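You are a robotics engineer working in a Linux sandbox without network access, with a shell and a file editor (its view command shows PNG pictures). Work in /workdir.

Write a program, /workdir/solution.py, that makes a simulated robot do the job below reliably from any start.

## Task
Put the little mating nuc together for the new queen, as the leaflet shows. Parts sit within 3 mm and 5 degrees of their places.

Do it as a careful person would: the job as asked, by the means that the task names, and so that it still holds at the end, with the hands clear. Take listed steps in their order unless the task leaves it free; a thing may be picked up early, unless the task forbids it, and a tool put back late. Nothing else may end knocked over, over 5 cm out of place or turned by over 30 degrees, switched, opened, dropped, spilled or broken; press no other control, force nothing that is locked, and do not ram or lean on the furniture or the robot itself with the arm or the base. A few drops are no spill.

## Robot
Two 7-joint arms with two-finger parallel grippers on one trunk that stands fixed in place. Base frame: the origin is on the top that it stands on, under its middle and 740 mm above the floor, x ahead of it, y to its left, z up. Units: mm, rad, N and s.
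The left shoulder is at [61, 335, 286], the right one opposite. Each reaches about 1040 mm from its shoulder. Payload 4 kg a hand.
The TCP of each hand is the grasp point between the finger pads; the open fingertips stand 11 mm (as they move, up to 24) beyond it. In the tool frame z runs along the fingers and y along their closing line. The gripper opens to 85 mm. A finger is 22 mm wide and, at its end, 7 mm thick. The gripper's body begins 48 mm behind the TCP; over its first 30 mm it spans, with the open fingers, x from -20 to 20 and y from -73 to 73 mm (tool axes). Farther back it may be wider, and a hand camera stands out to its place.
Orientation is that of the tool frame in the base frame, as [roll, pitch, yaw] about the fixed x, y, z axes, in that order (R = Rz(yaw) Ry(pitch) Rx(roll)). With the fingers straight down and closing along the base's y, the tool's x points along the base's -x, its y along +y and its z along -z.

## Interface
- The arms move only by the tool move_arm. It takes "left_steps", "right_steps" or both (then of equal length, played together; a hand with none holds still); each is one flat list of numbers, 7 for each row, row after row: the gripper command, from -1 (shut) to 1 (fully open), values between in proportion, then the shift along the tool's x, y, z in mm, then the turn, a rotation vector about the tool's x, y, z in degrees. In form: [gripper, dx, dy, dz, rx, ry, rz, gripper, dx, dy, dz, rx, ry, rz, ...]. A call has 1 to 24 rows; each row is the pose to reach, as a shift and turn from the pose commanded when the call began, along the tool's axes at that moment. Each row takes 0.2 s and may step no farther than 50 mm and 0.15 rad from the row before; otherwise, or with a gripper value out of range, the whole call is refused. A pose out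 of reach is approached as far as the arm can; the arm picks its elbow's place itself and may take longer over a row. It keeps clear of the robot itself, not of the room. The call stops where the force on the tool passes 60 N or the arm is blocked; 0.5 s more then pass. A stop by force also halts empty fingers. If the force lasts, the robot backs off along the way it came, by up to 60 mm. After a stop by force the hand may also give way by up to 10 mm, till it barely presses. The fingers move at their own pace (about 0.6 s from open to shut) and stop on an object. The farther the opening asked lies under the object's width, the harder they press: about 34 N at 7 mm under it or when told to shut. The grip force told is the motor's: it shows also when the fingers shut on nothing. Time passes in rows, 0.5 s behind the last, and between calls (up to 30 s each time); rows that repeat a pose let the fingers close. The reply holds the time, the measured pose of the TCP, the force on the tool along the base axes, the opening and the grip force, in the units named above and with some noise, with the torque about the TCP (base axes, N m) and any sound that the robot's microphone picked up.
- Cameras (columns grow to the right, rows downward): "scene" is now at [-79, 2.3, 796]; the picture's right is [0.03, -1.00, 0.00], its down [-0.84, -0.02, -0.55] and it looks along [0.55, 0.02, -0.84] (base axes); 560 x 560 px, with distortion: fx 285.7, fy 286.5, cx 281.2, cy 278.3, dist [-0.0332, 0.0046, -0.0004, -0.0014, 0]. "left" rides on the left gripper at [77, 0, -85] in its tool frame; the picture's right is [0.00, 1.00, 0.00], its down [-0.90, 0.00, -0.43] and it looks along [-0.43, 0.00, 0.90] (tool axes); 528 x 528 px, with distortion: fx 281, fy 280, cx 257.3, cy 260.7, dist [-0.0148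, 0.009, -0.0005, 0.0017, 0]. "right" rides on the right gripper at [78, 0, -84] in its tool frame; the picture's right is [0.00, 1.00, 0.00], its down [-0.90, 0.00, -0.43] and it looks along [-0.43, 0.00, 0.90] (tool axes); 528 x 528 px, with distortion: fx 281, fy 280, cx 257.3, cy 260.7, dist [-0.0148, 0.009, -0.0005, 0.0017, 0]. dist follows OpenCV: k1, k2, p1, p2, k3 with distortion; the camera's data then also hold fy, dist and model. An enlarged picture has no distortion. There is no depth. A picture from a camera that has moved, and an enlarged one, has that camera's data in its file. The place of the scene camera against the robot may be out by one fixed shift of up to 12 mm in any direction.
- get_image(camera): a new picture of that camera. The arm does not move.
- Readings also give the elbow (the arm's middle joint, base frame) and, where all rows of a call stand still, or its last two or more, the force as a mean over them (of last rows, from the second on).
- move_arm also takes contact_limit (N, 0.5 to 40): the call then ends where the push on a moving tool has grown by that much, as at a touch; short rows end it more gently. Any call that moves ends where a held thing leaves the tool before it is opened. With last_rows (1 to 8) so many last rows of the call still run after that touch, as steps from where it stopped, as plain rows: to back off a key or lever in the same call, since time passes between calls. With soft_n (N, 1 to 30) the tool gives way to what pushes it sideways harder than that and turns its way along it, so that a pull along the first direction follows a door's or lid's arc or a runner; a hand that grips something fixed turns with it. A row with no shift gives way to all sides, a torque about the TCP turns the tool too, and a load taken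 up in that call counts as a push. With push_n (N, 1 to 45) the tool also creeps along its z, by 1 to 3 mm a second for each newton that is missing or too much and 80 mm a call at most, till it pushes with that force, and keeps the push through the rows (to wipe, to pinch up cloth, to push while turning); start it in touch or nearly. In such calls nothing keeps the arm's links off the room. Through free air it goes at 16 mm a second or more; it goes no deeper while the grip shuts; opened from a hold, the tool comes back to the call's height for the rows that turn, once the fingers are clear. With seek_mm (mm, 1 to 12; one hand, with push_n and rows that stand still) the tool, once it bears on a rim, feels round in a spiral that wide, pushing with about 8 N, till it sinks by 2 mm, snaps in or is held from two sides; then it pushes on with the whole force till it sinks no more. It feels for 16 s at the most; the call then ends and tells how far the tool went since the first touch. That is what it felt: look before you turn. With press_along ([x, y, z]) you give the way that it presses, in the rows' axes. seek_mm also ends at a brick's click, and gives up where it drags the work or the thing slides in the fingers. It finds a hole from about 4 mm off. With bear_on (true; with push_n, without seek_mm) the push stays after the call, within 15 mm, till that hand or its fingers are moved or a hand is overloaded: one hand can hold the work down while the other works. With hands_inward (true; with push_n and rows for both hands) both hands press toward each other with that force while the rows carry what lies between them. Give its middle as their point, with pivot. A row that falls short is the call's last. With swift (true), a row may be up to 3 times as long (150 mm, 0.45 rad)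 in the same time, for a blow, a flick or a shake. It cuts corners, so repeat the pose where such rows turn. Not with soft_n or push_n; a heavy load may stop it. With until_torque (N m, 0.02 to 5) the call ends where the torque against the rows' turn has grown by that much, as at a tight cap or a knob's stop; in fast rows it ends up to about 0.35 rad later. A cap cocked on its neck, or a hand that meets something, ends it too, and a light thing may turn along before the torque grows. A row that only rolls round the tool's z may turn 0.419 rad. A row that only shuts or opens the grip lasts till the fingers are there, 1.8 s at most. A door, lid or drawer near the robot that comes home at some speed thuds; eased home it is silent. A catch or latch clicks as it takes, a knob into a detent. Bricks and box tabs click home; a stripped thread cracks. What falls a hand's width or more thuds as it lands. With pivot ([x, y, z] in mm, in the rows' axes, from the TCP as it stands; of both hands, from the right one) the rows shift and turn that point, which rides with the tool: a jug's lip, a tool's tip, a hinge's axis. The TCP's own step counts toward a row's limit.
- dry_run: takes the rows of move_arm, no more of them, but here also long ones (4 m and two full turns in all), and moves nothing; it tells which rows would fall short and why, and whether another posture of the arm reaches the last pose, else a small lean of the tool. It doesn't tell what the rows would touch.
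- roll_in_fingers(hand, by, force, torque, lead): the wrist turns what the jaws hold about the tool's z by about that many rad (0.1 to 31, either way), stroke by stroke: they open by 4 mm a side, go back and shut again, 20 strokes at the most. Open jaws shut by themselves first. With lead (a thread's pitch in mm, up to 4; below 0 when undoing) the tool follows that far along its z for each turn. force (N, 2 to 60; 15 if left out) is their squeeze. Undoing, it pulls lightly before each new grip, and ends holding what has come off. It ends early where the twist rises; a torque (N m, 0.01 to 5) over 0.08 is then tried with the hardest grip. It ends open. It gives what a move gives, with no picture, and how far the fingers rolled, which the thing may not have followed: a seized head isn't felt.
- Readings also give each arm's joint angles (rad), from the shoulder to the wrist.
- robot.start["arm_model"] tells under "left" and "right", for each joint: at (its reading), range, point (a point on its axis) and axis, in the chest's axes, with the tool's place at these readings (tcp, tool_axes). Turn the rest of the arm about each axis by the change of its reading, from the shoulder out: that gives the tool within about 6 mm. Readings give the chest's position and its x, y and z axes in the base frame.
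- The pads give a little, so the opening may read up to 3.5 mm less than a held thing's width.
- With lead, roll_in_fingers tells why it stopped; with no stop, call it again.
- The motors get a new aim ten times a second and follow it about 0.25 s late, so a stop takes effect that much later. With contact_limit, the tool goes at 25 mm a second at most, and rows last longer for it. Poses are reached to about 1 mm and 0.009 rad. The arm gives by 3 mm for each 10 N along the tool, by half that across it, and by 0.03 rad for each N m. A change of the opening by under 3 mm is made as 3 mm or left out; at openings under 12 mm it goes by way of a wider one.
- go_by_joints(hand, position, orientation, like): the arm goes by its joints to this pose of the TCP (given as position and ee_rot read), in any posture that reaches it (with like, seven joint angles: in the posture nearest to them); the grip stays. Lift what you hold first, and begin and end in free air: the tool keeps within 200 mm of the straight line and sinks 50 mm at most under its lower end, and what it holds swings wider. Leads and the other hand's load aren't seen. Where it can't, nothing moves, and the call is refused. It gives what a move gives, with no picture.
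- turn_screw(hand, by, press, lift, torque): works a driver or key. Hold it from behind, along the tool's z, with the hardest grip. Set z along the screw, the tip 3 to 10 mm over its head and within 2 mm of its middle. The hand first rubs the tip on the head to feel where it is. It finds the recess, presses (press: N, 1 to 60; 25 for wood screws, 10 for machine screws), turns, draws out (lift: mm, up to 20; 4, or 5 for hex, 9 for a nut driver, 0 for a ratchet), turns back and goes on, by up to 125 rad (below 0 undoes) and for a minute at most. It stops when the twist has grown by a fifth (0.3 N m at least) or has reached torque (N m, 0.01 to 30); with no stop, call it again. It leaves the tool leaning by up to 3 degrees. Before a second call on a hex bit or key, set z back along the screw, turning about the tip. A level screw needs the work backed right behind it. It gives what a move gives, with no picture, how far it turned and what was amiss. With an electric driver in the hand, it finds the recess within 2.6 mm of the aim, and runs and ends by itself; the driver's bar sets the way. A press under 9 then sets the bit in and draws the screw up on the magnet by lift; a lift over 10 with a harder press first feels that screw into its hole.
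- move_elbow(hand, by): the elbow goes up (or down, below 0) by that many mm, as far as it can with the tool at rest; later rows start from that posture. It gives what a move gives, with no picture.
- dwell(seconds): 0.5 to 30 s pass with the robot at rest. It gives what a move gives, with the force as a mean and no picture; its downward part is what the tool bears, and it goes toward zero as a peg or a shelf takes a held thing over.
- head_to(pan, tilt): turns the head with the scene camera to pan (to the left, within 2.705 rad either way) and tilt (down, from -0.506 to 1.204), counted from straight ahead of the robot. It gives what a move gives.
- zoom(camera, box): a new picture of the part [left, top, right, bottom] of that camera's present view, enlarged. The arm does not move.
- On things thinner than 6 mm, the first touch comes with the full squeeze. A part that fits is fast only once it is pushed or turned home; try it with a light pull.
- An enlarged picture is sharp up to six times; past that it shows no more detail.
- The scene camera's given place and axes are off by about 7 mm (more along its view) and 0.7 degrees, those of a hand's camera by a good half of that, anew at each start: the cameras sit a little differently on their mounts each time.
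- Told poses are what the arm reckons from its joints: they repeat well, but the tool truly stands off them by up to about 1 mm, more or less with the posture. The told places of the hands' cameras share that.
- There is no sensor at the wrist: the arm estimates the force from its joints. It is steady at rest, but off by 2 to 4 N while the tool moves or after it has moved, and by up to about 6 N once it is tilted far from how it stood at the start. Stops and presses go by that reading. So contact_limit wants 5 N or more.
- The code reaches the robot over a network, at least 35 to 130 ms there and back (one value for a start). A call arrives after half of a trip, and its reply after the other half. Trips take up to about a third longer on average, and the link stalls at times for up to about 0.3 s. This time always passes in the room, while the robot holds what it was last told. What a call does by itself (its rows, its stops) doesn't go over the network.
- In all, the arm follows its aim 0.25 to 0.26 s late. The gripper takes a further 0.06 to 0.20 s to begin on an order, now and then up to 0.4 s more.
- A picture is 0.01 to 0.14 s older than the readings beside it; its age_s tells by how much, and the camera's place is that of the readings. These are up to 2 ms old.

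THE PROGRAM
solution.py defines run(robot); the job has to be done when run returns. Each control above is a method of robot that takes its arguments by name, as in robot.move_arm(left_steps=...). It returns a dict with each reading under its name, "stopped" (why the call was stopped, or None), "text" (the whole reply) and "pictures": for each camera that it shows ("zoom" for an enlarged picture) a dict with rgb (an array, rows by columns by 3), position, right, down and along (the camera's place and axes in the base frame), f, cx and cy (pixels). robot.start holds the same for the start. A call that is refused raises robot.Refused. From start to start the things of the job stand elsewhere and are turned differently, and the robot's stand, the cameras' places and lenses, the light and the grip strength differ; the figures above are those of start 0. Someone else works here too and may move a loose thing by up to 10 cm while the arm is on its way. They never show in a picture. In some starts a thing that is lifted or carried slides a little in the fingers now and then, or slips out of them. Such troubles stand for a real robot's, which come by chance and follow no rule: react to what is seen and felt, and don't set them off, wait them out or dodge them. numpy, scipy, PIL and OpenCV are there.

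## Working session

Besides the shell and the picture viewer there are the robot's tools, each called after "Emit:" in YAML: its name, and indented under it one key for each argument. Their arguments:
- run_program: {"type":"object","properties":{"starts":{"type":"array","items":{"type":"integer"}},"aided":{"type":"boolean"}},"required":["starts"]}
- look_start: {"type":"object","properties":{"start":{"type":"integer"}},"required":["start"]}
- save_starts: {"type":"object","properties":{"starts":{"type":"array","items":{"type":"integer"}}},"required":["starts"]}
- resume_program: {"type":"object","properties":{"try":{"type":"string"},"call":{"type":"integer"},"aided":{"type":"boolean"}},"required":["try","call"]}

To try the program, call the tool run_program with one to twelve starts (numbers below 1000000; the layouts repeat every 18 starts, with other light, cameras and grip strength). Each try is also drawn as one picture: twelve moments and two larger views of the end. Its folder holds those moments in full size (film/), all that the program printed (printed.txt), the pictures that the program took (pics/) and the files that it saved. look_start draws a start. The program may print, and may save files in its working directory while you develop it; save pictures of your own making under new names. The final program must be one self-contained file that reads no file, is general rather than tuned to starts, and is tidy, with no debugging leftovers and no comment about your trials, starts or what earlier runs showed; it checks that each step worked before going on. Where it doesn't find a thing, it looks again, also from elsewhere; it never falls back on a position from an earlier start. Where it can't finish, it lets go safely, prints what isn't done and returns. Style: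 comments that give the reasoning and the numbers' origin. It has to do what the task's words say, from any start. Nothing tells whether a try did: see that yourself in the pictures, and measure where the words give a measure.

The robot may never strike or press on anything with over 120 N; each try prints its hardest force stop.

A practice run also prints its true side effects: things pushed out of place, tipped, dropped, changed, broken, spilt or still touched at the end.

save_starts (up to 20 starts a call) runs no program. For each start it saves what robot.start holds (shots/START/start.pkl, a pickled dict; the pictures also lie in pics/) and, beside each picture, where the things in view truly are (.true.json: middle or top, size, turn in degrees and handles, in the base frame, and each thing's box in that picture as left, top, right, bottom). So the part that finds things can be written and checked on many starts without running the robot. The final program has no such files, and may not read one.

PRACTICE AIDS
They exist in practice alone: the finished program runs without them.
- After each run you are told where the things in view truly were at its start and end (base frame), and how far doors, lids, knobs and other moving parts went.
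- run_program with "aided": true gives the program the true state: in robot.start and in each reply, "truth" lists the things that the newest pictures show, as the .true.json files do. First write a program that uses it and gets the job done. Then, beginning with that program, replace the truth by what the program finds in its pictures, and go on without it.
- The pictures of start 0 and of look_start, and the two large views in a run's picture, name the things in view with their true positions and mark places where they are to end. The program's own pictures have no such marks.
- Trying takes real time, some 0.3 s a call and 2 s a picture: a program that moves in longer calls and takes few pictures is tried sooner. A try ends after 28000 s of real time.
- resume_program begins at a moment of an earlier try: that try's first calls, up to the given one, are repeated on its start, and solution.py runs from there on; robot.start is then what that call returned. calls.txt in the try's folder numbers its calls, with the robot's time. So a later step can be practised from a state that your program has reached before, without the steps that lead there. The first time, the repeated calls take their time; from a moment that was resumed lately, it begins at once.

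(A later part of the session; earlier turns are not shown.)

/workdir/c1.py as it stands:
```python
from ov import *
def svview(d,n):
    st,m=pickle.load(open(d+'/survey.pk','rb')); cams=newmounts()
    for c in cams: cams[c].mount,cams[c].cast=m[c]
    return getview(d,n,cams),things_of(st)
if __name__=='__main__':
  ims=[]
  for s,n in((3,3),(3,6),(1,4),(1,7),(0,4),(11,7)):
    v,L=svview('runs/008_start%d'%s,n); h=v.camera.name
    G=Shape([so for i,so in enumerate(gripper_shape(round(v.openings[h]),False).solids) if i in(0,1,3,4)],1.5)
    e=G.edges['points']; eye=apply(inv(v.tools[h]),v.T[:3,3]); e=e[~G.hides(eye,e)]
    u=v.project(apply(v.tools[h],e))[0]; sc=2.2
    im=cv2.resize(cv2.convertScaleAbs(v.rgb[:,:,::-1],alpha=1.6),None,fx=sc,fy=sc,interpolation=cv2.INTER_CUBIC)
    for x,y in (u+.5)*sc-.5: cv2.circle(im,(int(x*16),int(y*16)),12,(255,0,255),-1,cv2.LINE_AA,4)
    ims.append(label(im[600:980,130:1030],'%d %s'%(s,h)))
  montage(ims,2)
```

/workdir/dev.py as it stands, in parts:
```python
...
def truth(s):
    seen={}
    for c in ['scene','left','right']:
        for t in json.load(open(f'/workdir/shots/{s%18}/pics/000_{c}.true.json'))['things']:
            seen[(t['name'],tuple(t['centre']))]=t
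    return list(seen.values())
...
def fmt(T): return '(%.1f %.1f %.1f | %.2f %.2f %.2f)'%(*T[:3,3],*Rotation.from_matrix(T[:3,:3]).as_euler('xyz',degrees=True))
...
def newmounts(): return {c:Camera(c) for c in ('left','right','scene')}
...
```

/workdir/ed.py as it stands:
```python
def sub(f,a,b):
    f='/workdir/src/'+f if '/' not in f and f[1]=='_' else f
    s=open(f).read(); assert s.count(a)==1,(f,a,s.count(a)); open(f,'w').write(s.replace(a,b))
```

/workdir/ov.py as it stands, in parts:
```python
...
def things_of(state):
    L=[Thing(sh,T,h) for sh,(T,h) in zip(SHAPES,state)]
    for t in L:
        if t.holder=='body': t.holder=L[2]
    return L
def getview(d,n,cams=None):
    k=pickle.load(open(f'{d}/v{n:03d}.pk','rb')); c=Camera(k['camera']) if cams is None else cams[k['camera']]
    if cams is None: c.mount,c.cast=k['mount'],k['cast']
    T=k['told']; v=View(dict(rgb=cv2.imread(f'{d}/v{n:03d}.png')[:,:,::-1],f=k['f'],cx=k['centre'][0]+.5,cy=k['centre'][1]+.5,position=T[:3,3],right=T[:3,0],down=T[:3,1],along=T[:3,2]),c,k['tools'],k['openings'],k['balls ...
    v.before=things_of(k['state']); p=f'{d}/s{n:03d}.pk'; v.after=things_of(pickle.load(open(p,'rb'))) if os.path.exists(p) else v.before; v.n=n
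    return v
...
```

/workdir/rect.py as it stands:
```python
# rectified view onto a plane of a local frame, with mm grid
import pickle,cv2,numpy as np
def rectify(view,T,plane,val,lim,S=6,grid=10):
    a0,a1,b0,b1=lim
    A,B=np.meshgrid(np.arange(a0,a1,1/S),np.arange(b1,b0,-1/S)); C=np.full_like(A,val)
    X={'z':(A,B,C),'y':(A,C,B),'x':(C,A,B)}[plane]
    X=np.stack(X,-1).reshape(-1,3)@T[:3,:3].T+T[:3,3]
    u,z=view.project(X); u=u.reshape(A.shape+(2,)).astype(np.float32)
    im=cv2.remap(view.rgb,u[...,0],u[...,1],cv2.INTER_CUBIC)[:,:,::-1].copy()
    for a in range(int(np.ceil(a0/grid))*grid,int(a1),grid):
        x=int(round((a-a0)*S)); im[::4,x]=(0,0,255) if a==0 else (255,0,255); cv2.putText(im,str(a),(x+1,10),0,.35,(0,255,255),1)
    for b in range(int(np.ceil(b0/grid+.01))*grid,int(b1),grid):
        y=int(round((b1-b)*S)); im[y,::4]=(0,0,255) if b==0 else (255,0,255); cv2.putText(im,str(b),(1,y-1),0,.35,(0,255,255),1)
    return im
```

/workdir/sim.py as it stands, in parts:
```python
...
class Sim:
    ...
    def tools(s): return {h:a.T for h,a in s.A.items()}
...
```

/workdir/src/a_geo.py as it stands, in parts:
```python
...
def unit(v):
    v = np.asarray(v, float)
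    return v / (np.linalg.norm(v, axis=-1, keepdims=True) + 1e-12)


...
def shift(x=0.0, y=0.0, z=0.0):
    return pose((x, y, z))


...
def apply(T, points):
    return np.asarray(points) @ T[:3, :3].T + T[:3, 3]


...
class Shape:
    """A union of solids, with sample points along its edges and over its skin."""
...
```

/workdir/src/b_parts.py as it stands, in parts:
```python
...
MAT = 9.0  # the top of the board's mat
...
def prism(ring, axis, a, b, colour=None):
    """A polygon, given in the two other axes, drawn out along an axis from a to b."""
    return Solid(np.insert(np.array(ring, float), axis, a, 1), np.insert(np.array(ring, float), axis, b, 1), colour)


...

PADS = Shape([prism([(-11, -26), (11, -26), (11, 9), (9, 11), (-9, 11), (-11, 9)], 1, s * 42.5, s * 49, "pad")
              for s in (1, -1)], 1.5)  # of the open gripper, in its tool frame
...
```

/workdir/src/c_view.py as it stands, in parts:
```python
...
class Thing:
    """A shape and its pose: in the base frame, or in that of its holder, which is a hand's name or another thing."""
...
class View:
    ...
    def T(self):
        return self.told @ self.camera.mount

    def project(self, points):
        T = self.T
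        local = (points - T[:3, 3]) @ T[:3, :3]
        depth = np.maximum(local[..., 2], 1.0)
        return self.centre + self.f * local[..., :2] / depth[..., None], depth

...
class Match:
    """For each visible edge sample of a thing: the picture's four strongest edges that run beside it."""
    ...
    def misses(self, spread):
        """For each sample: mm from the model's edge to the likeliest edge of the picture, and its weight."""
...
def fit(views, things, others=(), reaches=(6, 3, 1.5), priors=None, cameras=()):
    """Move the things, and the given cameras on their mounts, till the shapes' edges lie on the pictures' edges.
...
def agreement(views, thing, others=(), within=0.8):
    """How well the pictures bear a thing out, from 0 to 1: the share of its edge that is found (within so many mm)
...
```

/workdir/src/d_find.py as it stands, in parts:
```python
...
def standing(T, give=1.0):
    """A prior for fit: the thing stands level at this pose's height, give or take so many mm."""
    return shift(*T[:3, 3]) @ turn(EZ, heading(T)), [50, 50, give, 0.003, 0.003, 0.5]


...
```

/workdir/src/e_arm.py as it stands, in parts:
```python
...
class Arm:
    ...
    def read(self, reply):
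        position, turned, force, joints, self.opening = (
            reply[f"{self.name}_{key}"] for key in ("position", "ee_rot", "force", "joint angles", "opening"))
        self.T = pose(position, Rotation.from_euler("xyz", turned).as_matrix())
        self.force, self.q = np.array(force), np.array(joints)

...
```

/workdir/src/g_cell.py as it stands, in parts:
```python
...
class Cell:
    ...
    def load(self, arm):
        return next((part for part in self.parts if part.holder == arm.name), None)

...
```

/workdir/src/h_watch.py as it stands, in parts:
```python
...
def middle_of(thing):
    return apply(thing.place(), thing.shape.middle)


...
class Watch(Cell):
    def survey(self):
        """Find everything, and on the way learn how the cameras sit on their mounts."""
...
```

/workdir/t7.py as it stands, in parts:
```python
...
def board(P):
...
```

```bash
cd /workdir && export OMP_NUM_THREADS=1 OPENBLAS_NUM_THREADS=1 && cat > c3.py <<'E'
from c1 import *
import dev,collections
a,tip,back,inner,th,c=eval(sys.argv[1])
P=Shape([prism([(-a,back),(a,back),(a,tip-c),(a-c,tip),(c-a,tip),(-a,tip-c)],1,s*inner,s*(inner+th),"pad") for s in (1,-1)],1.5); dev.PADS=P
FIX=[1e-3]*3+[1e-5]*3
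E=collections.defaultdict(list); tot=[]
for s in (0,1,2,3,7,11,13):
    d='runs/008_start%d'%s
    st,m=pickle.load(open(d+'/survey.pk','rb')); cams=newmounts(); L=things_of(st); board,body=L[0],L[2]
    for c in cams: cams[c].cast=m[c][1]
    V=[getview(d,n,cams) for n in range(3,9)]; pads=[Thing(P,np.eye(4),h) for h in('left','right')]; pri={p:(p.T,FIX) for p in pads}
    fit(V,pads,(),(16,10,6,3,1.5),pri,[cams['left'],cams['right']])
    pri.update({board: standing(board.T @ shift(z=-board.T[2, 3]), 0.3), body: standing(body.T @ shift(z=MAT - body.T[2, 3]), 0.3)})
    fit(V,[board,body,*pads],L,(6,4,2.5,1.5,1.5),pri,[cams['left'],cams['right']])
    tot.append([agreement(V,body,L),agreement(V,pads[0]),agreement(V,pads[1])])
    print(s,fmt(cams['left'].mount),fmt(cams['right'].mount),np.round(tot[-1],2),middle_of(body),[t for t in truth(s) if t['name']=='nuc body'][0]['centre'])
    for v in V:
        for p in pads:
            M=Match(v,p,[],2)
            if not M.count: continue
            miss,w=M.misses(.7); e=P.edges; 
            for k,n in enumerate(M.numbers):
                q=e['points'][n]; al=np.abs(e['along'][n]); ax=int(al.argmax())
                if al.max()<.9: continue
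                key=tuple('*' if i==ax else round(abs(q[i]) if i==1 else q[i],1) for i in range(3))
                out=unit(e['n1'][n]+e['n2'][n]); W=apply(v.tools[p.holder],[q,q+out]); u=v.project(W)[0]; sg=np.sign((u[1]-u[0])@M.across[k])
                E[key].append((miss[k]*sg,w[k]))
print(np.mean(tot,0))
for k,x in E.items():
    x=np.array(x); print(k,'out %.2f w %.2f n %d'%((x[:,0]*x[:,1]).sum()/x[:,1].sum(),x[:,1].mean(),len(x)))
E
python c3.py "11,10,-27,42.5,6.5,1.5"
```

```text
0 (4.4 -1.8 -4.7 | 0.09 0.21 0.21) (1.5 5.3 -4.5 | 0.05 -0.32 0.07) [0.52 0.5  0.53] [438.22  56.15  62.44] [438.0, 57.0, 63.0]
1 (-0.7 0.9 5.2 | 0.07 -0.17 -0.04) (-0.0 1.7 -3.0 | 0.59 -0.01 -0.09) [0.52 0.48 0.4 ] [503.71  32.45  62.6 ] [503.0, 34.0, 63.0]
2 (3.4 0.5 2.7 | -0.06 -0.16 0.15) (-2.0 2.0 1.1 | -0.18 -0.08 0.29) [0.55 0.51 0.51] [421.02  93.89  62.85] [421.0, 95.0, 63.0]
3 (-0.2 1.5 -17.4 | 0.27 -0.28 0.39) (0.6 0.5 0.3 | 0.05 0.13 -0.20) [0.48 0.42 0.4 ] [384.44 -45.42  62.76] [386.0, -45.0, 63.0]
7 (3.7 0.6 3.9 | 0.09 -0.03 0.13) (1.8 -1.4 4.8 | 0.17 -0.33 -0.69) [0.36 0.52 0.54] [417.42  -0.31  63.09] [419.0, 0.0, 63.0]
11 (0.8 3.2 -0.6 | 0.35 -0.01 0.38) (-1.2 6.4 5.8 | 0.03 -0.11 0.02) [0.51 0.46 0.41] [411.3   35.22  62.57] [411.0, 34.0, 63.0]
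13 (-0.8 0.1 -1.7 | 0.14 0.17 -0.02) (-4.8 6.4 -1.5 | -0.04 0.26 0.34) [0.55 0.46 0.47] [417.25  88.64  62.98] [419.0, 88.0, 63.0]
[0.5  0.48 0.47]
('*', np.float64(42.5), np.float64(-27.0)) out -0.04 w 0.76 n 1260
('*', np.float64(49.0), np.float64(-27.0)) out -0.20 w 0.26 n 1260
(np.float64(-11.0), '*', np.float64(-27.0)) out -0.06 w 0.31 n 336
(np.float64(11.0), np.float64(42.5), '*') out -0.11 w 0.47 n 2016
(np.float64(11.0), np.float64(49.0), '*') out 0.03 w 0.45 n 2016
(np.float64(11.0), '*', np.float64(-27.0)) out 0.14 w 0.70 n 336
(np.float64(11.0), '*', np.float64(8.5)) out -0.82 w 0.25 n 336
('*', np.float64(42.5), np.float64(10.0)) out 0.04 w 0.55 n 1092
(np.float64(-11.0), np.float64(42.5), '*') out -0.07 w 0.58 n 2016
```

```bash
cd /workdir && export OMP_NUM_THREADS=1 OPENBLAS_NUM_THREADS=1 && python - <<'E'
from ed import sub
sub('b_parts.py',"[(-11, -26), (11, -26), (11, 9), (9, 11), (-9, 11), (-11, 9)], 1,","[(-11, -27), (11, -27), (11, 8.5), (9.5, 10), (-9.5, 10), (-11, 8.5)], 1,")
E
awk '/==== install queen/{p=1} p' runs/008_start0/log.txt | cut -c1-190 | head -150
```

```text
==== install queen excluder
== plan queen excluder left w 12 28 cost 0.0 (0.0 0.0 101.5|180.0 0.0 -90.0) lean 2 0.1s
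#27 t93 r travel<park<pick n=38 (438.7 -420.7 349.9|179.9 0.1 -90.0) err [-1.3 -0.7 -0.1] 0.22 F [0.5 0.9 0.5] o85.1 [-0.2  0.2  0.   1.5 -0.   1.4 -1.3] 
#28 t98 l travel<pick n=17 (279.5 -272.7 165.5|178.3 0.1 -44.7) err [-0.2  0.9  1.9] 0.26 F [ 0.5 -1.5  3.2] o28.2 [ 1.1  0.9 -0.3  0.9  0.2  1.3 -0.5] 
#29 view 9 left pick
   track queen excluder 0.65 True d6.5 (273.9 -272.1 7.3|-0.8 1.4 45.1)  inbody (-348.8 -120.0 -0.9|-0.8 1.5 0.2)
#30 t99 l travel<pick n=1 (273.7 -267.1 162.8|179.0 -0.5 -45.2) err [-1.3  0.7 -0.9] 0.60 F [ 0.8 -0.4  1.9] o28.2  
#31 view 10 left pick
   track queen excluder 0.66 True d0.3 (274.0 -271.9 7.2|-0.9 1.3 45.1)  inbody (-348.6 -119.9 -1.0|-0.9 1.5 0.2)
#32 t100 l shift_to<close_on<pick n=1 (275.0 -265.8 163.4|178.7 -0.9 -44.7) err [ 0.1  1.8 -0.2] 0.18 F [ 0.7 -1.1  1.6] o28.2  
#33 t101 l shift_to<close_on<pick n=1 (274.8 -267.8 163.1|178.7 -0.9 -44.7) err [-0.1 -0.2 -0.5] 0.18 F [ 0.5 -1.   1.4] o28.2  
#34 t103 l shift_to<close_on<pick n=2 (274.6 -268.4 131.3|178.7 -0.9 -45.2) err [-0.1  0.1  0.7] 0.35 F [ 0.7 -0.2  0. ] o28.2  
#35 t104 l shift_to<close_on<pick n=1 (275.6 -268.4 131.2|178.7 -0.9 -44.7) err [0.9 0.1 0.6] 0.18 F [ 1.  -0.1  0.3] o28.2  
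#36 t104 l shift_to<close_on<pick n=1 (274.4 -268.4 130.2|178.7 -0.9 -44.7) err [-0.3  0.1 -0.4] 0.18 F [0.9 0.  0.8] o28.2  
#37 t106 l feel_to<close_on<pick n=5 (274.0 -268.7 108.6|178.3 -0.6 -44.7) err [-0.6  0.4 -0. ] 0.47 F [-0.8 -2.4  3.5] o28.2  
#38 t108 l shift_to<close_on<pick n=1 (274.7 -269.6 108.0|178.7 -0.9 -45.2) err [ 0.1 -0.5 -0.6] 0.35 F [-0.8 -2.2  3.4] o28.2  
#39 t108 l shift_to<close_on<pick n=1 (273.9 -268.7 108.7|178.7 -0.9 -44.7) err [-0.7  0.4  0.1] 0.18 F [-0.3 -3.   2.7] o28.2  
#40 t109 l shift_to<close_on<pick n=1 (274.9 -269.5 109.1|178.7 -0.9 -44.7) err [ 0.3 -0.4  0.5] 0.18 F [ 0.1 -2.5  2.2] o28.2  
#41 t110 l jaws<close_on<pick n=1 (274.9 -269.4 109.0|178.6 -0.9 -45.2) err [ 0.   0.1 -0.1] 0.52 F [ 0.3 -2.4  2.2] o12.2  
#42 t112 l feel_to<pick n=4 (274.5 -269.4 124.0|178.6 -0.9 -45.2) err [-0.4  0.   0. ] 0.00 F [-0.3 -1.   2. ] o12.2  
#43 t113 l travel<pick n=2 (274.6 -269.3 149.3|178.6 -0.9 -45.2) err [-0.3  0.1  0.3] 0.00 F [-0.3 -4.1  1.1] o12.2  
#44 view 11 left pick
   track queen excluder 0.33 True d3.8  slid (-3.1 -1.6 -0.5|-0.2 1.8 -0.1) inbody (-348.3 -122.0 39.7|-2.8 1.8 -0.1)
#45 t117 l travel<insert n=12 (453.8 74.9 240.7|-179.6 1.9 -45.1) err [-1.   0.8  0.6] 0.13 F [ 0.1 -2.3  1.5] o12.2 [ 0.4  0.5 -0.3  1.5  0.1  1.2  0.1] 
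#46 view 12 left sight<seat_part<insert
   track queen excluder 0.32 True d0.3  slid (-3.2 -1.6 -0.4|-0.2 1.7 -0.1) inbody (24.8 0.1 130.3|0.1 0.1 0.1)
   track nuc body 0.54 True d6.4 (434.4 63.5 7.3|-0.8 -0.3 45.1) 
#47 t119 l shift_to<seat_part<insert n=1 (450.7 82.9 238.7|-179.4 1.1 -45.1) err [-0.3  2.9  0.3] 0.30 F [-0.2 -3.1  0.3] o12.2  
#48 t120 l shift_to<seat_part<insert n=1 (451.0 79.3 237.9|-179.4 1.1 -44.6) err [ 0.  -0.7 -0.5] 0.42 F [-0.7 -2.7  0.6] o12.2  
#49 t121 l shift_to<seat_part<insert n=1 (450.7 80.6 238.6|-179.8 0.7 -45.1) err [-0.3  0.6  0.2] 0.39 F [-0.2 -3.3 -1.1] o12.2  
#50 view 13 left sight<seat_part<insert
   track queen excluder 0.35 True d0.5  slid (-3.2 -1.6 -0.4|-0.4 1.5 -0.1) inbody (24.5 -1.4 129.9|-0.2 0.5 -0.1)
   track nuc body 0.51 True d0.3 (434.5 63.4 7.1|-0.8 -0.3 45.1) 
#51 t122 l shift_to<seat_part<insert n=1 (450.8 81.5 238.6|-179.0 0.8 -45.1) err [-0.2  1.7  0.4] 0.34 F [-0.6 -3.7 -1.1] o12.2  
#52 t123 l shift_to<seat_part<insert n=1 (450.7 80.2 238.7|-179.0 0.8 -45.1) err [-0.3  0.4  0.5] 0.34 F [-0.7 -3.3 -0.7] o12.2  
#53 t124 l shift_to<seat_part<insert n=1 (451.1 79.1 237.4|-179.9 0.7 -44.7) err [ 0.1 -0.7 -0.8] 0.63 F [ 0.2 -1.8 -0.2] o12.2  
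#54 t126 l feel_to<try_entry<seat_part<insert n=6 (451.5 79.7 211.3|-179.1 0.9 -44.7) err [0.2 0.1 0.1] 0.35 F [ 1.2 -2.3  3.4] o12.2  
#55 view 14 left sight<try_entry<seat_part<insert
#56 view 15 left sight<try_entry<seat_part<insert
   track queen excluder 0.40 True d1.0  slid (-3.3 -2.0 -0.3|-1.0 1.2 -0.0) inbody (25.1 -1.0 102.9|0.2 0.4 0.2)
   track nuc body 0.48 True d0.9 (434.1 63.6 7.3|-0.8 -0.4 45.1) 
#57 t127 l shift_to<try_entry<seat_part<insert n=1 (449.7 81.5 212.3|-178.7 0.4 -45.2) err [-0.6  2.1  0.7] 0.33 F [ 1.4 -2.6  2.1] o12.2  
#58 t128 l shift_to<try_entry<seat_part<insert n=1 (450.1 78.8 210.5|-178.7 0.5 -44.7) err [-0.2 -0.6 -1.1] 0.21 F [ 0.3 -2.4  2.3] o12.2  
#59 t129 l shift_to<try_entry<seat_part<insert n=1 (450.5 79.4 211.7|-178.4 0.2 -44.7) err [ 0.2 -0.   0.1] 0.36 F [ 0.3 -3.   1.3] o12.2  
#60 t130 l feel_to<try_entry<seat_part<insert n=6 (450.4 79.6 197.1|-178.7 0.6 -45.2) err [-0.1  0.3  0.5] 0.37 F [-0.7 -2.7  1.9] o12.2  
#61 view 16 left sight<try_entry<seat_part<insert
   track queen excluder 0.35 True d1.2  slid (-3.2 -1.6 -0.5|-0.4 1.6 -0.1) inbody (25.6 -2.0 88.3|-0.3 -0.4 -0.2)
   track nuc body 0.45 True d0.6 (433.8 63.5 7.1|-0.9 -0.3 45.1) 
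#62 t132 l shift_to<try_entry<seat_part<insert n=1 (451.4 81.4 197.4|-179.1 0.5 -44.6) err [0.8 1.5 1.2] 0.46 F [ 0.6 -4.9  1.1] o12.2  
#63 t132 l shift_to<try_entry<seat_part<insert n=1 (450.0 79.6 195.9|-179.0 0.7 -45.2) err [-0.6 -0.3 -0.3] 0.41 F [ 3.2 -3.9  0.9] o12.2  
#64 t133 l shift_to<try_entry<seat_part<insert n=1 (450.6 80.4 196.0|-179.3 0.6 -44.7) err [ 0.   0.5 -0.2] 0.29 F [ 2.2 -4.5  0.5] o12.2  
#65 t135 l feel_to<try_entry<seat_part<insert n=5 (450.1 80.0 182.6|-179.6 0.9 -45.1) err [-0.7  0.2  0.4] 0.41 F [ 2.  -4.   1.2] o12.2  
#66 view 17 left sight<try_entry<seat_part<insert
   track queen excluder 0.40 True d0.6  slid (-3.3 -1.7 -0.3|-0.2 1.6 -0.1) inbody (24.8 -1.1 73.7|-0.1 0.2 -0.2)
   track nuc body 0.46 True d0.4 (433.5 63.4 7.0|-0.9 -0.3 45.1) 
#67 t136 l shift_to<try_entry<seat_part<insert n=1 (450.2 80.2 182.5|-179.4 0.9 -45.1) err [-0.3  0.7  0.2] 0.25 F [ 1.4 -6.1  1. ] o12.2  
#68 t137 l shift_to<try_entry<seat_part<insert n=1 (450.3 80.0 182.4|-179.2 1.0 -45.1) err [-0.2  0.5  0.1] 0.44 F [ 0.8 -5.7  0.7] o12.2  
#69 t138 l shift_to<try_entry<seat_part<insert n=1 (451.0 80.8 182.1|-179.9 0.9 -44.6) err [ 0.5  1.3 -0.2] 0.53 F [ 0.6 -4.4  0. ] o12.2  
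#70 t141 l feel_to<try_entry<seat_part<insert n=12 (450.8 80.4 122.9|-179.9 0.9 -44.7) err [-0.2 -0.4 -0.4] 0.06 F [ 1.1 -0.6  1.8] o12.2  
#71 t142 l feel_to<try_entry<seat_part<insert n=3 (450.8 80.7 122.0|180.0 0.6 -44.6) err [0.  0.3 3.1] 0.38 F [-1.4  0.8  8.4] o12.2  
#72 view 18 left sight<try_entry<seat_part<insert
   track queen excluder 0.31 True d0.3  slid (-3.4 -1.6 -0.1|-0.1 1.7 -0.1) inbody (24.7 -0.6 13.2|-0.4 0.5 0.3)
   track nuc body 0.44 True d1.3 (432.4 63.5 7.4|-1.0 -0.2 45.1) 
#73 t144 l jaws<let_go<insert n=1 (450.8 80.6 121.9|180.0 0.6 -44.7) err [-0.4  1.8  0.2] 0.16 F [ 0.9 -0.9  2.6] o16.6  
#74 t146 l let_go<insert n=3 (450.6 79.6 174.5|-179.6 0.9 -44.6) err [-0.6 -0.6 -2.4] 0.55 F [-0.6 -1.8  0.3] o16.6  
#75 view 19 left insert
   track nuc body 0.48 True d1.4 (433.7 63.5 7.2|-0.9 -0.3 45.1) 
   track queen excluder 0.52 True d2.0 (452.9 80.9 19.8|-1.3 -0.6 45.2)  inbody (25.9 -1.5 12.5|-0.4 -0.3 0.1)
==== install feeder
== plan feeder left w 12 28 cost 0.0 (0.0 0.0 88.5|180.0 0.0 0.0) lean 0 0.1s
#76 t149 l travel<pick n=9 (210.7 -112.6 151.9|179.3 -0.2 -111.2) err [-1.4  1.7 -0.1] 0.49 F [ 1.1 -1.8  2.4] o28.2 [ 0.9  0.6 -0.6  1.6  0.4  1.   0.4] 
#77 view 20 left pick
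   track feeder 0.53 True d7.0 (215.8 -109.6 7.3|0.6 -0.2 -111.2)  inbody (-276.5 32.2 2.2|-0.3 -0.1 -156.3)
#78 t150 l travel<pick n=1 (215.4 -108.5 151.8|-179.4 -0.2 -111.3) err [0.9 0.1 1. ] 0.11 F [-0.2 -1.3  2. ] o28.2  
#79 view 21 left pick
   track feeder 0.51 True d0.8 (215.8 -110.4 7.2|0.7 -0.3 -111.1)  inbody (-277.0 31.6 2.1|-0.3 -0.2 -156.2)
#80 t151 l shift_to<close_on<pick n=2 (214.6 -107.9 117.4|-179.5 -0.1 -111.3) err [-0.2  1.5 -0.3] 0.29 F [ 0.3 -1.5  3.1] o28.2  
#81 t152 l shift_to<close_on<pick n=1 (215.9 -109.6 117.8|-178.8 -0.4 -110.8) err [ 1.1 -0.2  0.1] 0.60 F [-1.2 -1.5  2.3] o28.2  
#82 t153 l shift_to<close_on<pick n=1 (214.8 -109.7 117.6|-179.5 -0.1 -111.3) err [-0.  -0.3 -0.1] 0.29 F [-0.8 -2.2  2.2] o28.2  
#83 t154 l feel_to<close_on<pick n=5 (215.0 -109.4 95.2|-179.3 -0.6 -111.3) err [-0.   0.2 -0.5] 0.36 F [-0.2 -1.9  2.6] o28.2  
#84 t155 l shift_to<close_on<pick n=1 (214.9 -109.4 96.6|-179.5 -0.1 -110.8) err [-0.1  0.2  0.9] 0.40 F [-0.6 -2.9  2.4] o28.2  
#85 t156 l shift_to<close_on<pick n=1 (214.5 -109.4 95.5|-179.0 0.1 -111.3) err [-0.5  0.2 -0.2] 0.55 F [-0.3 -1.8  2.2] o28.2  
#86 t157 l shift_to<close_on<pick n=1 (215.6 -109.5 95.9|-179.3 -0.6 -111.3) err [0.6 0.1 0.2] 0.36 F [-0.4 -1.1  2.5] o28.2  
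#87 t158 l jaws<close_on<pick n=1 (215.5 -109.3 95.6|-179.4 -0.6 -111.3) err [-0.1  0.2 -0.3] 0.11 F [-0.9 -1.   2. ] o12.2  
#88 t159 l feel_to<pick n=4 (215.0 -110.0 110.6|-179.3 -0.6 -111.3) err [-0.5 -0.7  0. ] 0.11 F [-0.9 -2.3 -2.6] o12.2  
#89 t160 l travel<pick n=1 (215.9 -109.0 121.0|-179.3 -0.6 -111.2) err [0.4 0.3 0.4] 0.16 F [-0.7 -2.5 -1.6] o12.2  
#90 view 22 left pick
   track feeder 0.56 True d2.7  slid (-1.6 -1.7 -0.4|-0.1 -0.3 -0.1) inbody (-274.9 29.6 27.4|-0.3 -0.4 -156.3)
#91 t163 l travel<insert n=12 (416.4 63.0 225.4|-179.2 -0.4 -129.7) err [-56.2 -46.8  -0.2] 5.25 F [-0.8 -2.4  1.4] o0.0 [ 0.2  0.5 -0.7  1.6  0.3  1.1  1.3] STOP exc
!!!! Trouble('the feeder has left the fingers')
==== install feeder
#92 t164 l travel<go_and_see<find n=3 (392.5 49.6 274.3|-179.7 6.6 -150.0) err [ 0.1 -0.3  0.4] 0.33 F [ 0.7 -2.  -0.3] o0.0  
#93 view 23 left find
#95 t172 l travel<go_and_see<find n=31 (416.8 149.7 258.1|-179.8 21.5 90.0) err [-0.2 -0.3 -0.8] 0.20 F [-0.9 -3.1  2.2] o0.0 [ 0.2  0.2 -0.   1.9 -0.4  1.  -1.5] 
#96 view 24 left find
   best feeder spot<find 0.10 0.07 0.05 0.04 0.00 0.00 (308.5 -5.3 178.8|-147.5 8.2 -43.1)
#97 t175 l travel<go_and_see<inspect<find n=4 (318.4 36.2 295.9|-179.8 16.6 90.1) err [-1.   1.4  0.3] 0.24 F [-0.1 -2.   0.9] o0.0  
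#98 view 25 left inspect<find
#100 t184 l travel<go_and_see<inspect<find n=35 (258.1 12.5 285.0|-179.7 31.4 -179.8) err [-0.6 -0.4  0.3] 0.26 F [-1.2 -2.5  1.4] o0.0 [ 0.8  0.2 -0.7  2.   0.7  1.1  1.3] 
#101 view 26 left inspect<find
   best feeder inspect<find 0.11 0.08 0.08 0.02 (343.8 1.5 121.6|3.1 0.7 56.0)
   best feeder inspect<find 0.08 0.06 (345.2 0.5 121.4|-2.3 -0.7 -123.9)
#102 t188 l travel<go_and_see<inspect<find n=2 (299.6 -30.6 280.6|-180.0 16.6 -179.9) err [-1.1 -0.4  0.7] 0.15 F [ 0.8 -0.6 -0.5] o0.0  
#103 view 27 left inspect<find
#105 t196 l travel<go_and_see<inspect<find n=35 (323.8 28.9 269.7|179.9 31.3 89.9) err [-0.1 -0.3  0.7] 0.24 F [-0.4 -3.   1.2] o0.0 [ 0.4  0.1 -0.1  2.1 -0.7  0.8 -1.7] 
#106 view 28 left inspect<find
   best feeder inspect<find 0.05 0.00 0.00 0.00 (366.0 -17.6 160.6|93.4 14.4 -124.8)
   best feeder inspect<find 0.11 0.05 (365.4 -17.8 162.2|-94.0 -14.6 55.6)
#107 t201 l travel<park<free_arm_for<find n=10 (440.1 419.0 349.9|180.0 0.1 90.0) err [ 0.1 -1.  -0.1] 0.14 F [-1.3 -2.1  0.6] o0.0 [-0.   0.2  0.2  1.5 -0.   1.4 -1.3] 
#108 t203 r travel<go_and_see<find n=4 (348.2 -289.6 275.7|180.0 6.5 -59.9) err [-0.8  0.1  0.3] 0.14 F [0.2 1.1 0.5] o85.1  
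#109 view 29 right find
#111 t211 r travel<go_and_see<find n=34 (157.5 -122.2 275.8|179.9 6.5 -150.1) err [0.2 0.2 0.4] 0.14 F [1.5 1.3 0.3] o85.1 [ 0.8 -0.2 -0.3  2.2 -0.   1.1  2.5] 
#112 view 30 right find
#114 t220 r travel<go_and_see<find n=38 (547.8 -81.2 275.8|179.9 6.3 -90.0) err [-0.2  0.1  0.4] 0.22 F [-1.5 -0.7  0.8] o85.1 [ 0.6  0.6  0.3  1.2 -0.3  1.4 -1.8] 
#115 view 31 right find
#116 t224 r travel<park<free_arm_for<find n=9 (442.4 -418.2 348.7|-179.8 0.4 -89.6) err [ 2.4  1.8 -1.3] 0.58 F [1.6 1.3 0.1] o85.1 [ 0.2  0.2  0.5  1.5 -0.1  1.4 -1.2] 
#117 t226 l travel<go_and_see<find n=7 (393.4 128.9 272.6|-179.8 6.0 89.9) err [-1.2 -0.2 -1.3] 0.54 F [-0.9 -0.5  2.8] o0.0  
#118 view 32 left find
#119 t228 l travel<go_and_see<find n=8 (717.9 234.3 257.8|-179.8 21.7 119.9) err [-0.9  1.4 -1.1] 0.33 F [-1.  -1.2  0.5] o0.0  
#120 view 33 left find
#122 t238 l travel<go_and_see<find n=39 (519.2 313.8 258.8|-179.9 21.8 -179.9) err [-0.5 -0.1 -0.1] 0.35 F [ 0.6 -1.9  1. ] o0.0 [-0.8  0.4 -1.1  1.9  0.6  0.8  2.6] 
#123 view 34 left find
#124 t240 l travel<park<find n=8 (439.6 419.6 351.2|179.7 0.1 -119.8) err [-0.4 -0.4  1.2] 0.34 F [ 0.1 -3.4  1.9] o0.0  
#125 view 35 scene find
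   best feeder spot<find 0.54 0.24 0.09 0.05 0.02 0.01 (350.1 3.8 116.4|0.4 0.4 56.6)
#126 t248 l travel<go_and_see<inspect<find n=11 (350.4 -17.2 300.6|-179.8 16.5 -90.2) err [ 0.5  1.5 -0.5] 0.31 F [ 0.2 -4.   0.2] o0.0 [ 0.6  0.6 -0.8  1.2  0.5  1.8  0.3] 
#127 view 36 left inspect<find
#128 t252 l travel<go_and_see<inspect<find n=12 (409.7 3.4 290.5|-179.9 31.6 0.1) err [-0.9  0.2  0.3] 0.16 F [ 1.2 -3.1  2.4] o0.0 [ 0.4  0.8 -0.5  0.9 -0.   1.9 -0.8] 
#129 view 37 left inspect<find
   best feeder inspect<find 0.05 0.05 0.05 0.00 (349.5 2.7 121.4|-1.0 2.9 56.6)
   best feeder inspect<find 0.05 0.05 (349.5 2.7 121.4|-1.0 3.0 56.6)
#130 t256 l travel<go_and_see<inspect<find n=2 (379.4 12.5 289.8|-179.7 16.8 0.2) err [-0.1  1.  -0. ] 0.44 F [ 0.4 -2.2  1.5] o0.0  
#131 view 38 left inspect<find
#132 t259 l travel<go_and_see<inspect<find n=12 (356.9 73.5 280.0|-179.9 31.5 90.3) err [-0.7  1.3  1.1] 0.26 F [-0.2 -1.7  0.8] o0.0 [ 0.1  0.1 -0.2  2.  -0.6  0.9 -1.5] 
#133 view 39 left inspect<find
   best feeder inspect<find 0.20 0.06 0.02 0.02 (329.6 -28.9 172.7|107.6 -51.5 132.7)
   best feeder inspect<find 0.22 0.21 (329.5 -28.5 174.1|108.0 -52.6 132.1)
!!!! Trouble('there is no way to take the feeder and put it in')
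==== install feeder
#134 t263 l travel<go_and_see<inspect<find n=2 (348.6 24.4 314.4|-179.8 16.2 89.8) err [-1.5 -0.  -0.5] 0.44 F [1.2 0.2 1.2] o0.0  
#135 view 40 left inspect<find
#137 t271 l travel<go_and_see<inspect<find n=35 (288.9 2.6 304.2|-179.6 31.7 -179.8) err [-0.6  0.1  0.2] 0.37 F [1.2 0.4 2. ] o0.0 [ 0.8  0.2 -0.7  1.9  0.7  1.2  1.4] 
#138 view 41 left inspect<find
   best feeder inspect<find 0.10 0.02 0.01 0.00 (330.5 -31.3 171.3|115.7 -50.5 126.6)
   best feeder inspect<find 0.15 0.09 (333.3 -34.6 167.0|-114.5 48.4 -51.9)
#139 t275 l travel<go_and_see<find n=4 (322.7 1.8 274.2|180.0 6.3 180.0) err [ 0.6 -0.7  0.3] 0.20 F [ 0.4 -1.6  2. ] o0.0  
#140 view 42 left find
#141 t280 l travel<go_and_see<find n=19 (423.5 -42.2 259.3|-179.8 21.3 -30.0) err [-1.  -0.   0.4] 0.28 F [-0.8 -2.5  1.5] o0.0 [ 0.7  0.8 -0.1  0.8 -0.   1.9 -0.3] 
#142 view 43 left find
   best feeder spot<find 0.28 0.21 0.10 0.05 0.04 0.01 (357.1 0.4 110.0|-0.3 -3.2 -123.1)
```

```bash
cd /workdir && cat > lg.py <<'E'
import sys,re
# usage: lg.py run 'part name' occurrence_from count [moves]
L=open('runs/%s/log.txt'%sys.argv[1] if sys.argv[1][0]!='/' else sys.argv[1]+'/log.txt').read().split('==== install ')[1:]
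if len(sys.argv)==2:
    for i,b in enumerate(L):
        t=re.findall(r' t(\d+) ',b) or ['?']; e=re.findall(r'!!!! (.*)',b); print(i,b.split('\n')[0],'t',t[0],t[-1],'entries',b.count('sight<try_entry'),e[0][8:-1] if e else '')
    sys.exit()
a,b=(list(map(int,sys.argv[2].split('-')))*2)[:2]; mx=int(sys.argv[3]) if len(sys.argv)>3 else 999; out=[]
for blk in L[a:b+1]:
    for l in blk.split('\n'):
        if re.match(r'#\d+ t\d+ . (shift_to|travel<(park|go_and))',l) and 'STOP' not in l and 'all' not in sys.argv: continue
        l=re.sub(r'<(try_entry|seat_part|insert|close_on|pick|find|inspect|hand_over)(?=[< ]|$)','',l); l=re.sub(r'stopped in row (\d+).*',r'\1',l); l=re.sub(r'\[( *-?\d\.\d? *){7}\]','',l); l=re.sub(r' +',' ',l)
        if ' view ' in l: out.append(' v'+l.split()[2]+l.split()[3][0]); continue
        if 'track nuc body' in l: out.append(' | body'+re.sub(r'True ','',l[15:])); continue
        out.append(('' if l.startswith(' track') else '\n')+l.replace('True ',''))
print('\n'.join(''.join(out).split('\n')[:mx]))
E
python lg.py 008_start13; python lg.py 008_start13 4-5 45;  python lg.py 008_start1
```

```text
0 queen excluder t 76 117 entries 5 
1 feeder t 120 143 entries 0 'the left hand got no proper grip on the feeder'
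2 feeder t 145 164 entries 0 'there is no way to take the feeder and put it in'
3 feeder t 168 224 entries 4 
4 comb frame t 228 312 entries 14 'the comb frame does not go in'
5 comb frame t 313 377 entries 13 'the comb frame does not go in'
6 comb frame t 378 458 entries 16 'the comb frame may not sit right'
7 comb frame t 461 475 entries 0 'the comb frame has left the fingers'
8 comb frame t 478 529 entries 4 

comb frame
== plan comb frame right w 12 28 cost 0.0 (0.0 0.0 94.5|180.0 0.0 -90.0) lean 0 0.2s
#129 t230 r travel n=6 (408.8 -138.7 158.3|-179.8 -0.5 -43.6) err [ 0.1 0.6 -0.7] 0.41 F [ 1.3 -0.8 -1.5] o28.4  v37r track comb frame 0.70 d3.1 (408.3 -138.6 9.4|-1.2 0.2 45.9) inbody (-177.4 -150.4 -0.8|-1.0 0.1 -2.5)
#136 t237 r feel_to n=5 (407.0 -137.2 104.0|-179.9 -1.0 -44.0) err [-0.1 -0.1 0.2] 0.33 F [-0.4 -0.9 -0.7] o28.4 
#137 t238 r jaws n=1 (407.0 -137.1 104.1|-179.9 -1.0 -44.0) err [0. 0.1 0.1] 0.00 F [-0.5 -0.7 -0.1] o12.1 
#138 t239 r feel_to n=4 (407.4 -136.6 119.4|-179.9 -1.1 -44.0) err [0.4 0.5 0.3] 0.11 F [ 0.7 -1. -1.6] o12.1 
#139 t240 r travel n=1 (406.8 -136.9 129.0|-179.8 -1.1 -44.0) err [-0.2 0.2 -0.1] 0.16 F [ 0.1 -0.9 -2.8] o12.1  v38r track comb frame 0.60 d4.1 slid (2.4 0.7 0.2|0.1 1.0 0.1) inbody (-177.3 -151.0 24.2|-1.9 -0.3 -2.5)
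#141 t243 r travel n=9 (366.1 40.2 233.3|179.9 1.1 -41.6) err [ 1.9 -2.6 -0.1] 0.30 F [ 0.1 -1.1 -0.1] o12.1  v39r track comb frame 0.58 d0.5 slid (2.4 0.7 0.2|0.1 1.2 0.1) inbody (-72.1 -0.2 128.9|0.0 -0.1 -0.2) | body 0.43 d0.7 (413.1 94.2 9.6|-0.2 0.0 48.4) 
#146 t251 r feel_to n=17 (363.8 42.5 150.4|179.9 1.0 -41.7) err [ 0.1 -0.3 1. ] 0.24 F [ 1.3 -0.6 -2.1] o12.1  v40r v41r track comb frame 0.53 d0.5 slid (2.5 0.8 0.6|0.1 1.1 0.1) inbody (-71.5 2.9 45.7|0.1 0.0 -0.2) | body 0.37 d0.5 (413.1 94.6 9.8|-0.3 -0.0 48.4) 
#152 t256 r feel_to n=4 (363.4 43.2 142.2|179.9 0.8 -41.0) err [-0.2 -0.1 2.2] 0.49 F [ 0. -2.2 3.4] o12.1 
#153 t257 r rise_to n=2 (362.7 42.9 153.4|179.8 0.4 -41.1) err [-0.7 -0.3 -2.6] 0.42 F [ 0.6 -0.6 -2. ] o12.1  v42r track comb frame 0.53 d0.2 slid (2.5 0.7 0.6|0.1 1.0 0.1) inbody (-72.2 2.5 49.0|-0.3 0.1 0.4) | body 0.34 d0.3 (413.1 94.5 9.9|-0.2 -0.0 48.4) 
#157 t260 r feel_to n=2 (363.4 43.0 149.9|179.8 1.1 -41.6) err [-0.2 -0.1 -0.1] 0.26 F [ 0.6 0.7 -1. ] o12.1  v43r v44r track comb frame 0.53 d0.8 slid (2.5 0.8 0.9|0.1 0.6 0.1) inbody (-71.9 4.0 44.5|0.7 0.1 -0.0) | body 0.36 d0.3 (413.0 94.4 9.7|-0.2 -0.0 48.4) 
#163 t265 r feel_to n=4 (363.1 43.3 142.3|-179.9 0.5 -41.3) err [-0.4 0.1 2.2] 0.30 F [ 1.5 -0.5 2.9] o12.1 
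#164 t266 r rise_to n=2 (363.0 43.4 154.6|-179.9 0.2 -41.3) err [-0.1 0.1 -1.5] 0.34 F [ 0.7 -0.5 -0.8] o12.1  v45r track comb frame 0.52 d0.2 slid (2.5 0.8 0.7|0.1 0.7 0.1) inbody (-71.7 3.1 49.8|-0.3 -0.1 0.2) | body 0.37 d0.4 (412.6 94.4 9.8|-0.1 -0.0 48.4) 
#169 t270 r feel_to n=2 (362.7 42.6 149.8|179.7 0.6 -41.8) err [-0. -0.8 -0.2] 0.36 F [ 0.7 -1.4 -0.7] o12.1  v46r v47r track comb frame 0.50 d0.3 slid (2.6 0.8 0.9|0.1 0.6 0.1) inbody (-72.4 3.0 44.7|0.1 0.3 -0.3) | body 0.38 d0.5 (413.1 94.5 9.6|-0.2 -0.0 48.4) 
#175 t275 r feel_to n=4 (363.1 43.9 142.2|-179.8 0.5 -41.8) err [0. 0.2 2.2] 0.44 F [ 1.9 -1.7 3.1] o12.1 
#176 t276 r rise_to n=2 (362.2 43.9 153.5|-179.9 0.2 -41.8) err [-0.9 0. -2.5] 0.36 F [ 2.2 -0.1 -1.2] o12.1  v48r track comb frame 0.53 d0.2 slid (2.6 0.8 0.8|0.1 0.6 0.1) inbody (-71.5 4.2 48.8|-0.2 -0.1 -0.2) | body 0.40 d0.6 (413.1 94.5 9.9|-0.3 -0.0 48.4) 
#181 t280 r feel_to n=2 (364.3 42.9 150.7|179.7 0.6 -41.8) err [ 0.4 -0.1 0.5] 0.42 F [ 1.9 1.2 -1.7] o12.1  v49r v50r track comb frame 0.51 d0.4 slid (2.6 0.8 1.0|0.1 0.5 0.1) inbody (-71.7 2.5 45.4|0.4 0.2 -0.3) | body 0.36 d0.3 (413.4 94.4 9.8|-0.3 -0.0 48.4) 
#187 t285 r feel_to n=4 (364.5 42.6 141.0|-180.0 0.1 -41.7) err [ 0.4 -0.3 0.7] 0.22 F [ 2.4 -1.6 -0.1] o12.1  v51r track comb frame 0.51 d0.2 slid (2.5 0.8 0.9|0.1 0.5 0.1) inbody (-71.6 1.7 35.9|-0.0 -0.0 -0.3) | body 0.34 d0.7 (412.9 94.1 9.6|-0.4 0.0 48.4) 
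#189 t287 r rise_to n=2 (363.0 43.0 155.8|179.8 0.2 -41.6) err [ 0.5 -1.7 -0.2] 0.25 F [ 0.9 0.4 -2.2] o12.1  v52r track comb frame 0.53 d0.3 slid (2.7 0.8 0.7|0.1 0.6 0.1) inbody (-71.8 2.9 51.2|0.2 0.2 -0.2) | body 0.37 d0.5 (412.9 94.6 9.6|-0.3 0.0 48.4) 
#194 t291 r feel_to n=2 (362.6 44.8 149.4|-180.0 0.0 -41.6) err [ 0.5 0.3 -0.4] 0.32 F [-0.1 0.4 -2.3] o12.1  v53r v54r track comb frame 0.52 d0.5 slid (2.7 0.8 0.9|0.1 0.4 0.1) inbody (-70.5 4.2 44.3|-0.1 -0.1 -0.1) | body 0.35 d0.3 (413.0 94.6 9.4|-0.3 -0.0 48.4) 
#200 t295 r feel_to n=4 (363.4 44.7 142.3|-179.9 0.5 -41.5) err [1.2 0.3 2.5] 0.43 F [ 1.6 -2.4 3.5] o12.1 
#201 t296 r rise_to n=2 (362.3 44.6 152.5|-179.9 0.4 -41.6) err [-1.1 -0.1 -3.3] 0.13 F [ 1.2 0.3 -1.7] o12.1  v55r track comb frame 0.52 d0.5 slid (2.6 0.8 0.7|0.1 0.6 0.1) inbody (-70.6 4.7 48.2|0.2 -0.2 -0.0) | body 0.38 d0.5 (413.0 94.7 9.8|-0.2 -0.0 48.3)  v56r track comb frame 0.53 d0.3 slid (2.6 0.8 0.5|0.1 0.6 0.1) inbody (-71.8 3.1 51.6|-0.2 0.2 -0.0) | body 0.39 d0.3 (412.9 94.6 9.8|-0.1 -0.0 48.4) 
#210 t303 r feel_to n=2 (364.3 42.7 150.1|179.8 0.2 -41.6) err [-0.1 0.4 0.3] 0.29 F [ 1. 0.7 -2.1] o12.1  v57r v58r track comb frame 0.51 d0.4 slid (2.7 0.9 0.7|0.1 0.5 0.1) inbody (-71.4 1.4 45.2|-0.1 0.1 -0.1) | body 0.34 d0.3 (412.9 94.6 9.6|-0.2 -0.0 48.4) 
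#216 t308 r feel_to n=4 (364.3 42.3 139.3|179.8 0.2 -41.6) err [-0.1 -0.2 -0.5] 0.21 F [ 2.5 0.2 -2.2] o12.1  v59r track comb frame 0.51 d0.2 slid (2.5 0.8 0.6|0.1 0.5 0.1) inbody (-71.9 1.4 34.6|-0.1 0.1 -0.1) | body 0.35 d0.4 (412.9 94.3 9.6|-0.3 0.0 48.4) 
#218 t310 r rise_to n=2 (363.6 41.7 156.3|179.9 0.2 -41.6) err [ 1.1 -2.8 0.6] 0.13 F [-0.3 -0.2 -2.5] o12.1 
#219 t312 r rise_to n=8 (364.4 41.5 233.8|179.9 0.2 -41.6) err [ 0.8 -0.2 0.1] 0.00 F [ 0.5 -0.4 -2.2] o12.1 
!!!! Trouble('the comb frame does not go in')

comb frame
#220 t313 r travel n=1 (362.3 44.0 233.1|179.8 0.2 -41.6) err [-0.5 0.4 -0.6] 0.15 F [ 0.5 -1. -2.4] o12.1  v60r track comb frame 0.57 d0.2 slid (2.7 0.8 0.5|0.1 0.5 0.1) inbody (-71.2 3.3 128.5|0.1 0.1 -0.1) | body 0.48 d0.4 (413.2 94.3 9.6|-0.2 0.0 48.4) 
#224 t320 r feel_to n=17 (363.3 42.5 149.3|179.8 0.2 -41.6) err [-0.2 -0.7 -0.3] 0.15 F [-0.1 0.6 -2.3] o12.1  v61r v62r track comb frame 0.53 d0.3 slid (2.6 0.9 0.8|0.1 0.5 0.1) inbody (-72.3 2.6 44.3|-0.1 0.1 -0.1) | body 0.38 d0.4 (413.0 94.4 9.6|-0.3 -0.0 48.4) 
#230 t324 r feel_to n=4 (364.2 43.3 141.9|-179.8 0.9 -41.6) err [ 0.9 -0.1 2. ] 0.72 F [-1.3 -1.7 1.1] o12.1 
#231 t325 r rise_to n=2 (363.9 43.3 154.5|-179.8 0.5 -41.6) err [-0.3 0. -1.4] 0.40 F [ 0.9 -0.5 -0.8] o12.1  v63r track comb frame 0.51 d0.5 slid (2.7 0.8 0.6|0.1 0.7 0.1) inbody (-70.9 2.6 50.0|0.1 -0.3 -0.1) | body 0.36 d0.4 (413.0 94.3 9.9|-0.4 -0.0 48.4) 
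#235 t329 r feel_to n=2 (362.8 44.2 150.4|179.8 0.2 -41.1) err [-0.2 0.8 0.4] 0.45 F [-0.1 1. -0.9] o12.1  v64r v65r track comb frame 0.51 d0.6 slid (2.6 0.9 0.8|0.1 0.5 0.1) inbody (-71.5 3.7 45.5|0.1 0.1 0.4) | body 0.36 d0.6 (412.7 94.5 9.8|-0.1 -0.0 48.4) 
#241 t333 r feel_to n=3 (363.8 43.3 142.1|179.9 0.8 -41.6) err [0.6 0.1 2. ] 0.39 F [-0.6 0.6 1. ] o12.1 
#242 t334 r rise_to n=2 (363.0 43.3 154.9|179.8 0.5 -41.6) err [-0.8 0. -1.2] 0.31 F [ 0.2 0.4 -2.2] o12.1  v66r track comb frame 0.53 d0.3 slid (2.6 0.8 0.6|0.1 0.5 0.1) inbody (-71.4 3.4 49.9|0.2 0.1 -0.0) | body 0.34 d0.4 (413.0 94.4 9.7|-0.2 -0.0 48.4) 
#247 t339 r feel_to n=2 (362.3 44.4 149.6|-179.9 0.2 -41.6) err [-0.5 0.6 -0.3] 0.21 F [-0.7 -1.1 -1. ] o12.1  v67r v68r track comb frame 0.52 d0.7 slid (2.9 0.9 0.7|0.1 0.1 0.1) inbody (-71.0 4.7 45.1|0.4 -0.2 -0.0) | body 0.38 d0.3 (413.1 94.6 9.9|-0.3 -0.0 48.4) 
#253 t343 r feel_to n=4 (362.9 44.3 142.1|-179.8 0.4 -41.7) err [0.2 0.2 2.1] 0.73 F [ 2.2 -1.3 3.9] o12.1 
#254 t344 r rise_to n=2 (362.2 43.9 153.7|-179.9 0.2 -41.6) err [-0.7 -0.4 -2.3] 0.28 F [ 0.6 0. -1.1] o12.1  v69r track comb frame 0.52 d0.4 slid (2.7 0.8 0.5|0.1 0.2 0.1) inbody (-71.8 4.7 48.6|0.3 -0.2 -0.1) | body 0.40 d0.4 (412.8 94.3 9.9|-0.3 -0.0 48.4)  v70r track comb frame 0.51 d0.2 slid (2.7 0.8 0.3|0.1 0.3 0.1) inbody (-71.7 3.1 51.1|-0.1 0.1 -0.1) | body 0.38 d0.6 (412.8 94.7 9.6|-0.2 -0.0 48.4) 
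#262 t351 r feel_to n=2 (363.0 43.1 148.8|-179.9 0.2 -41.7) err [-0.5 -0.1 -0.6] 0.29 F [-1. 0.2 -1.4] o12.1  v71r v72r track comb frame 0.53 d0.8 slid (3.0 0.8 0.5|0.1 -0.2 0.1) inbody (-72.0 3.6 44.5|0.6 -0.2 -0.1) | body 0.39 d0.3 (412.7 94.6 9.7|-0.2 -0.0 48.4) 
#268 t356 r feel_to n=4 (363.4 43.2 141.9|179.6 -0.1 -41.7) err [-0. 0. 2.2] 0.43 F [-0.8 -1.5 1.5] o12.1 
#269 t357 r rise_to n=2 (363.5 42.6 153.1|179.4 -0.5 -41.6) err [ 0.1 -0.6 -2.6] 0.48 F [ 0.2 -0.5 -3.2] o12.1  v73r track comb frame 0.52 d0.2 slid (2.8 0.8 0.5|0.1 -0.1 0.1) inbody (-73.0 1.7 48.8|-0.3 0.6 -0.1) | body 0.40 d0.3 (412.9 94.5 9.7|-0.2 -0.0 48.3) 
#273 t360 r feel_to n=2 (362.5 44.7 148.7|179.6 -0.4 -41.6) err [ 0.4 0.4 -0.9] 0.33 F [ 0.3 -1.1 -1.9] o12.1  v74r v75r track comb frame 0.52 d0.6 slid (2.8 0.9 0.9|0.1 -0.2 0.1) inbody (-71.3 4.2 43.7|0.0 0.3 0.0) | body 0.34 d0.4 (413.1 94.5 9.7|-0.3 -0.0 48.4) 
0 queen excluder t 74 117 entries 5 
1 feeder t 120 157 entries 4 
2 comb frame t 160 197 entries 4 
3 comb frame t 200 235 entries 4 
4 comb frame t 239 279 entries 4 
5 vent slide t 283 424 entries 31 'the vent slide does not go in'
6 vent slide t 425 509 entries 19 'the vent slide may not sit right'
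7 entrance slide t 512 642 entries 27 'the entrance slide does not go in'
8 entrance slide t 642 749 entries 24 'the entrance slide does not go in'
9 entrance slide t 750 778 entries 4 'the entrance slide may not sit right'
10 vent slide t 782 871 entries 8 
```

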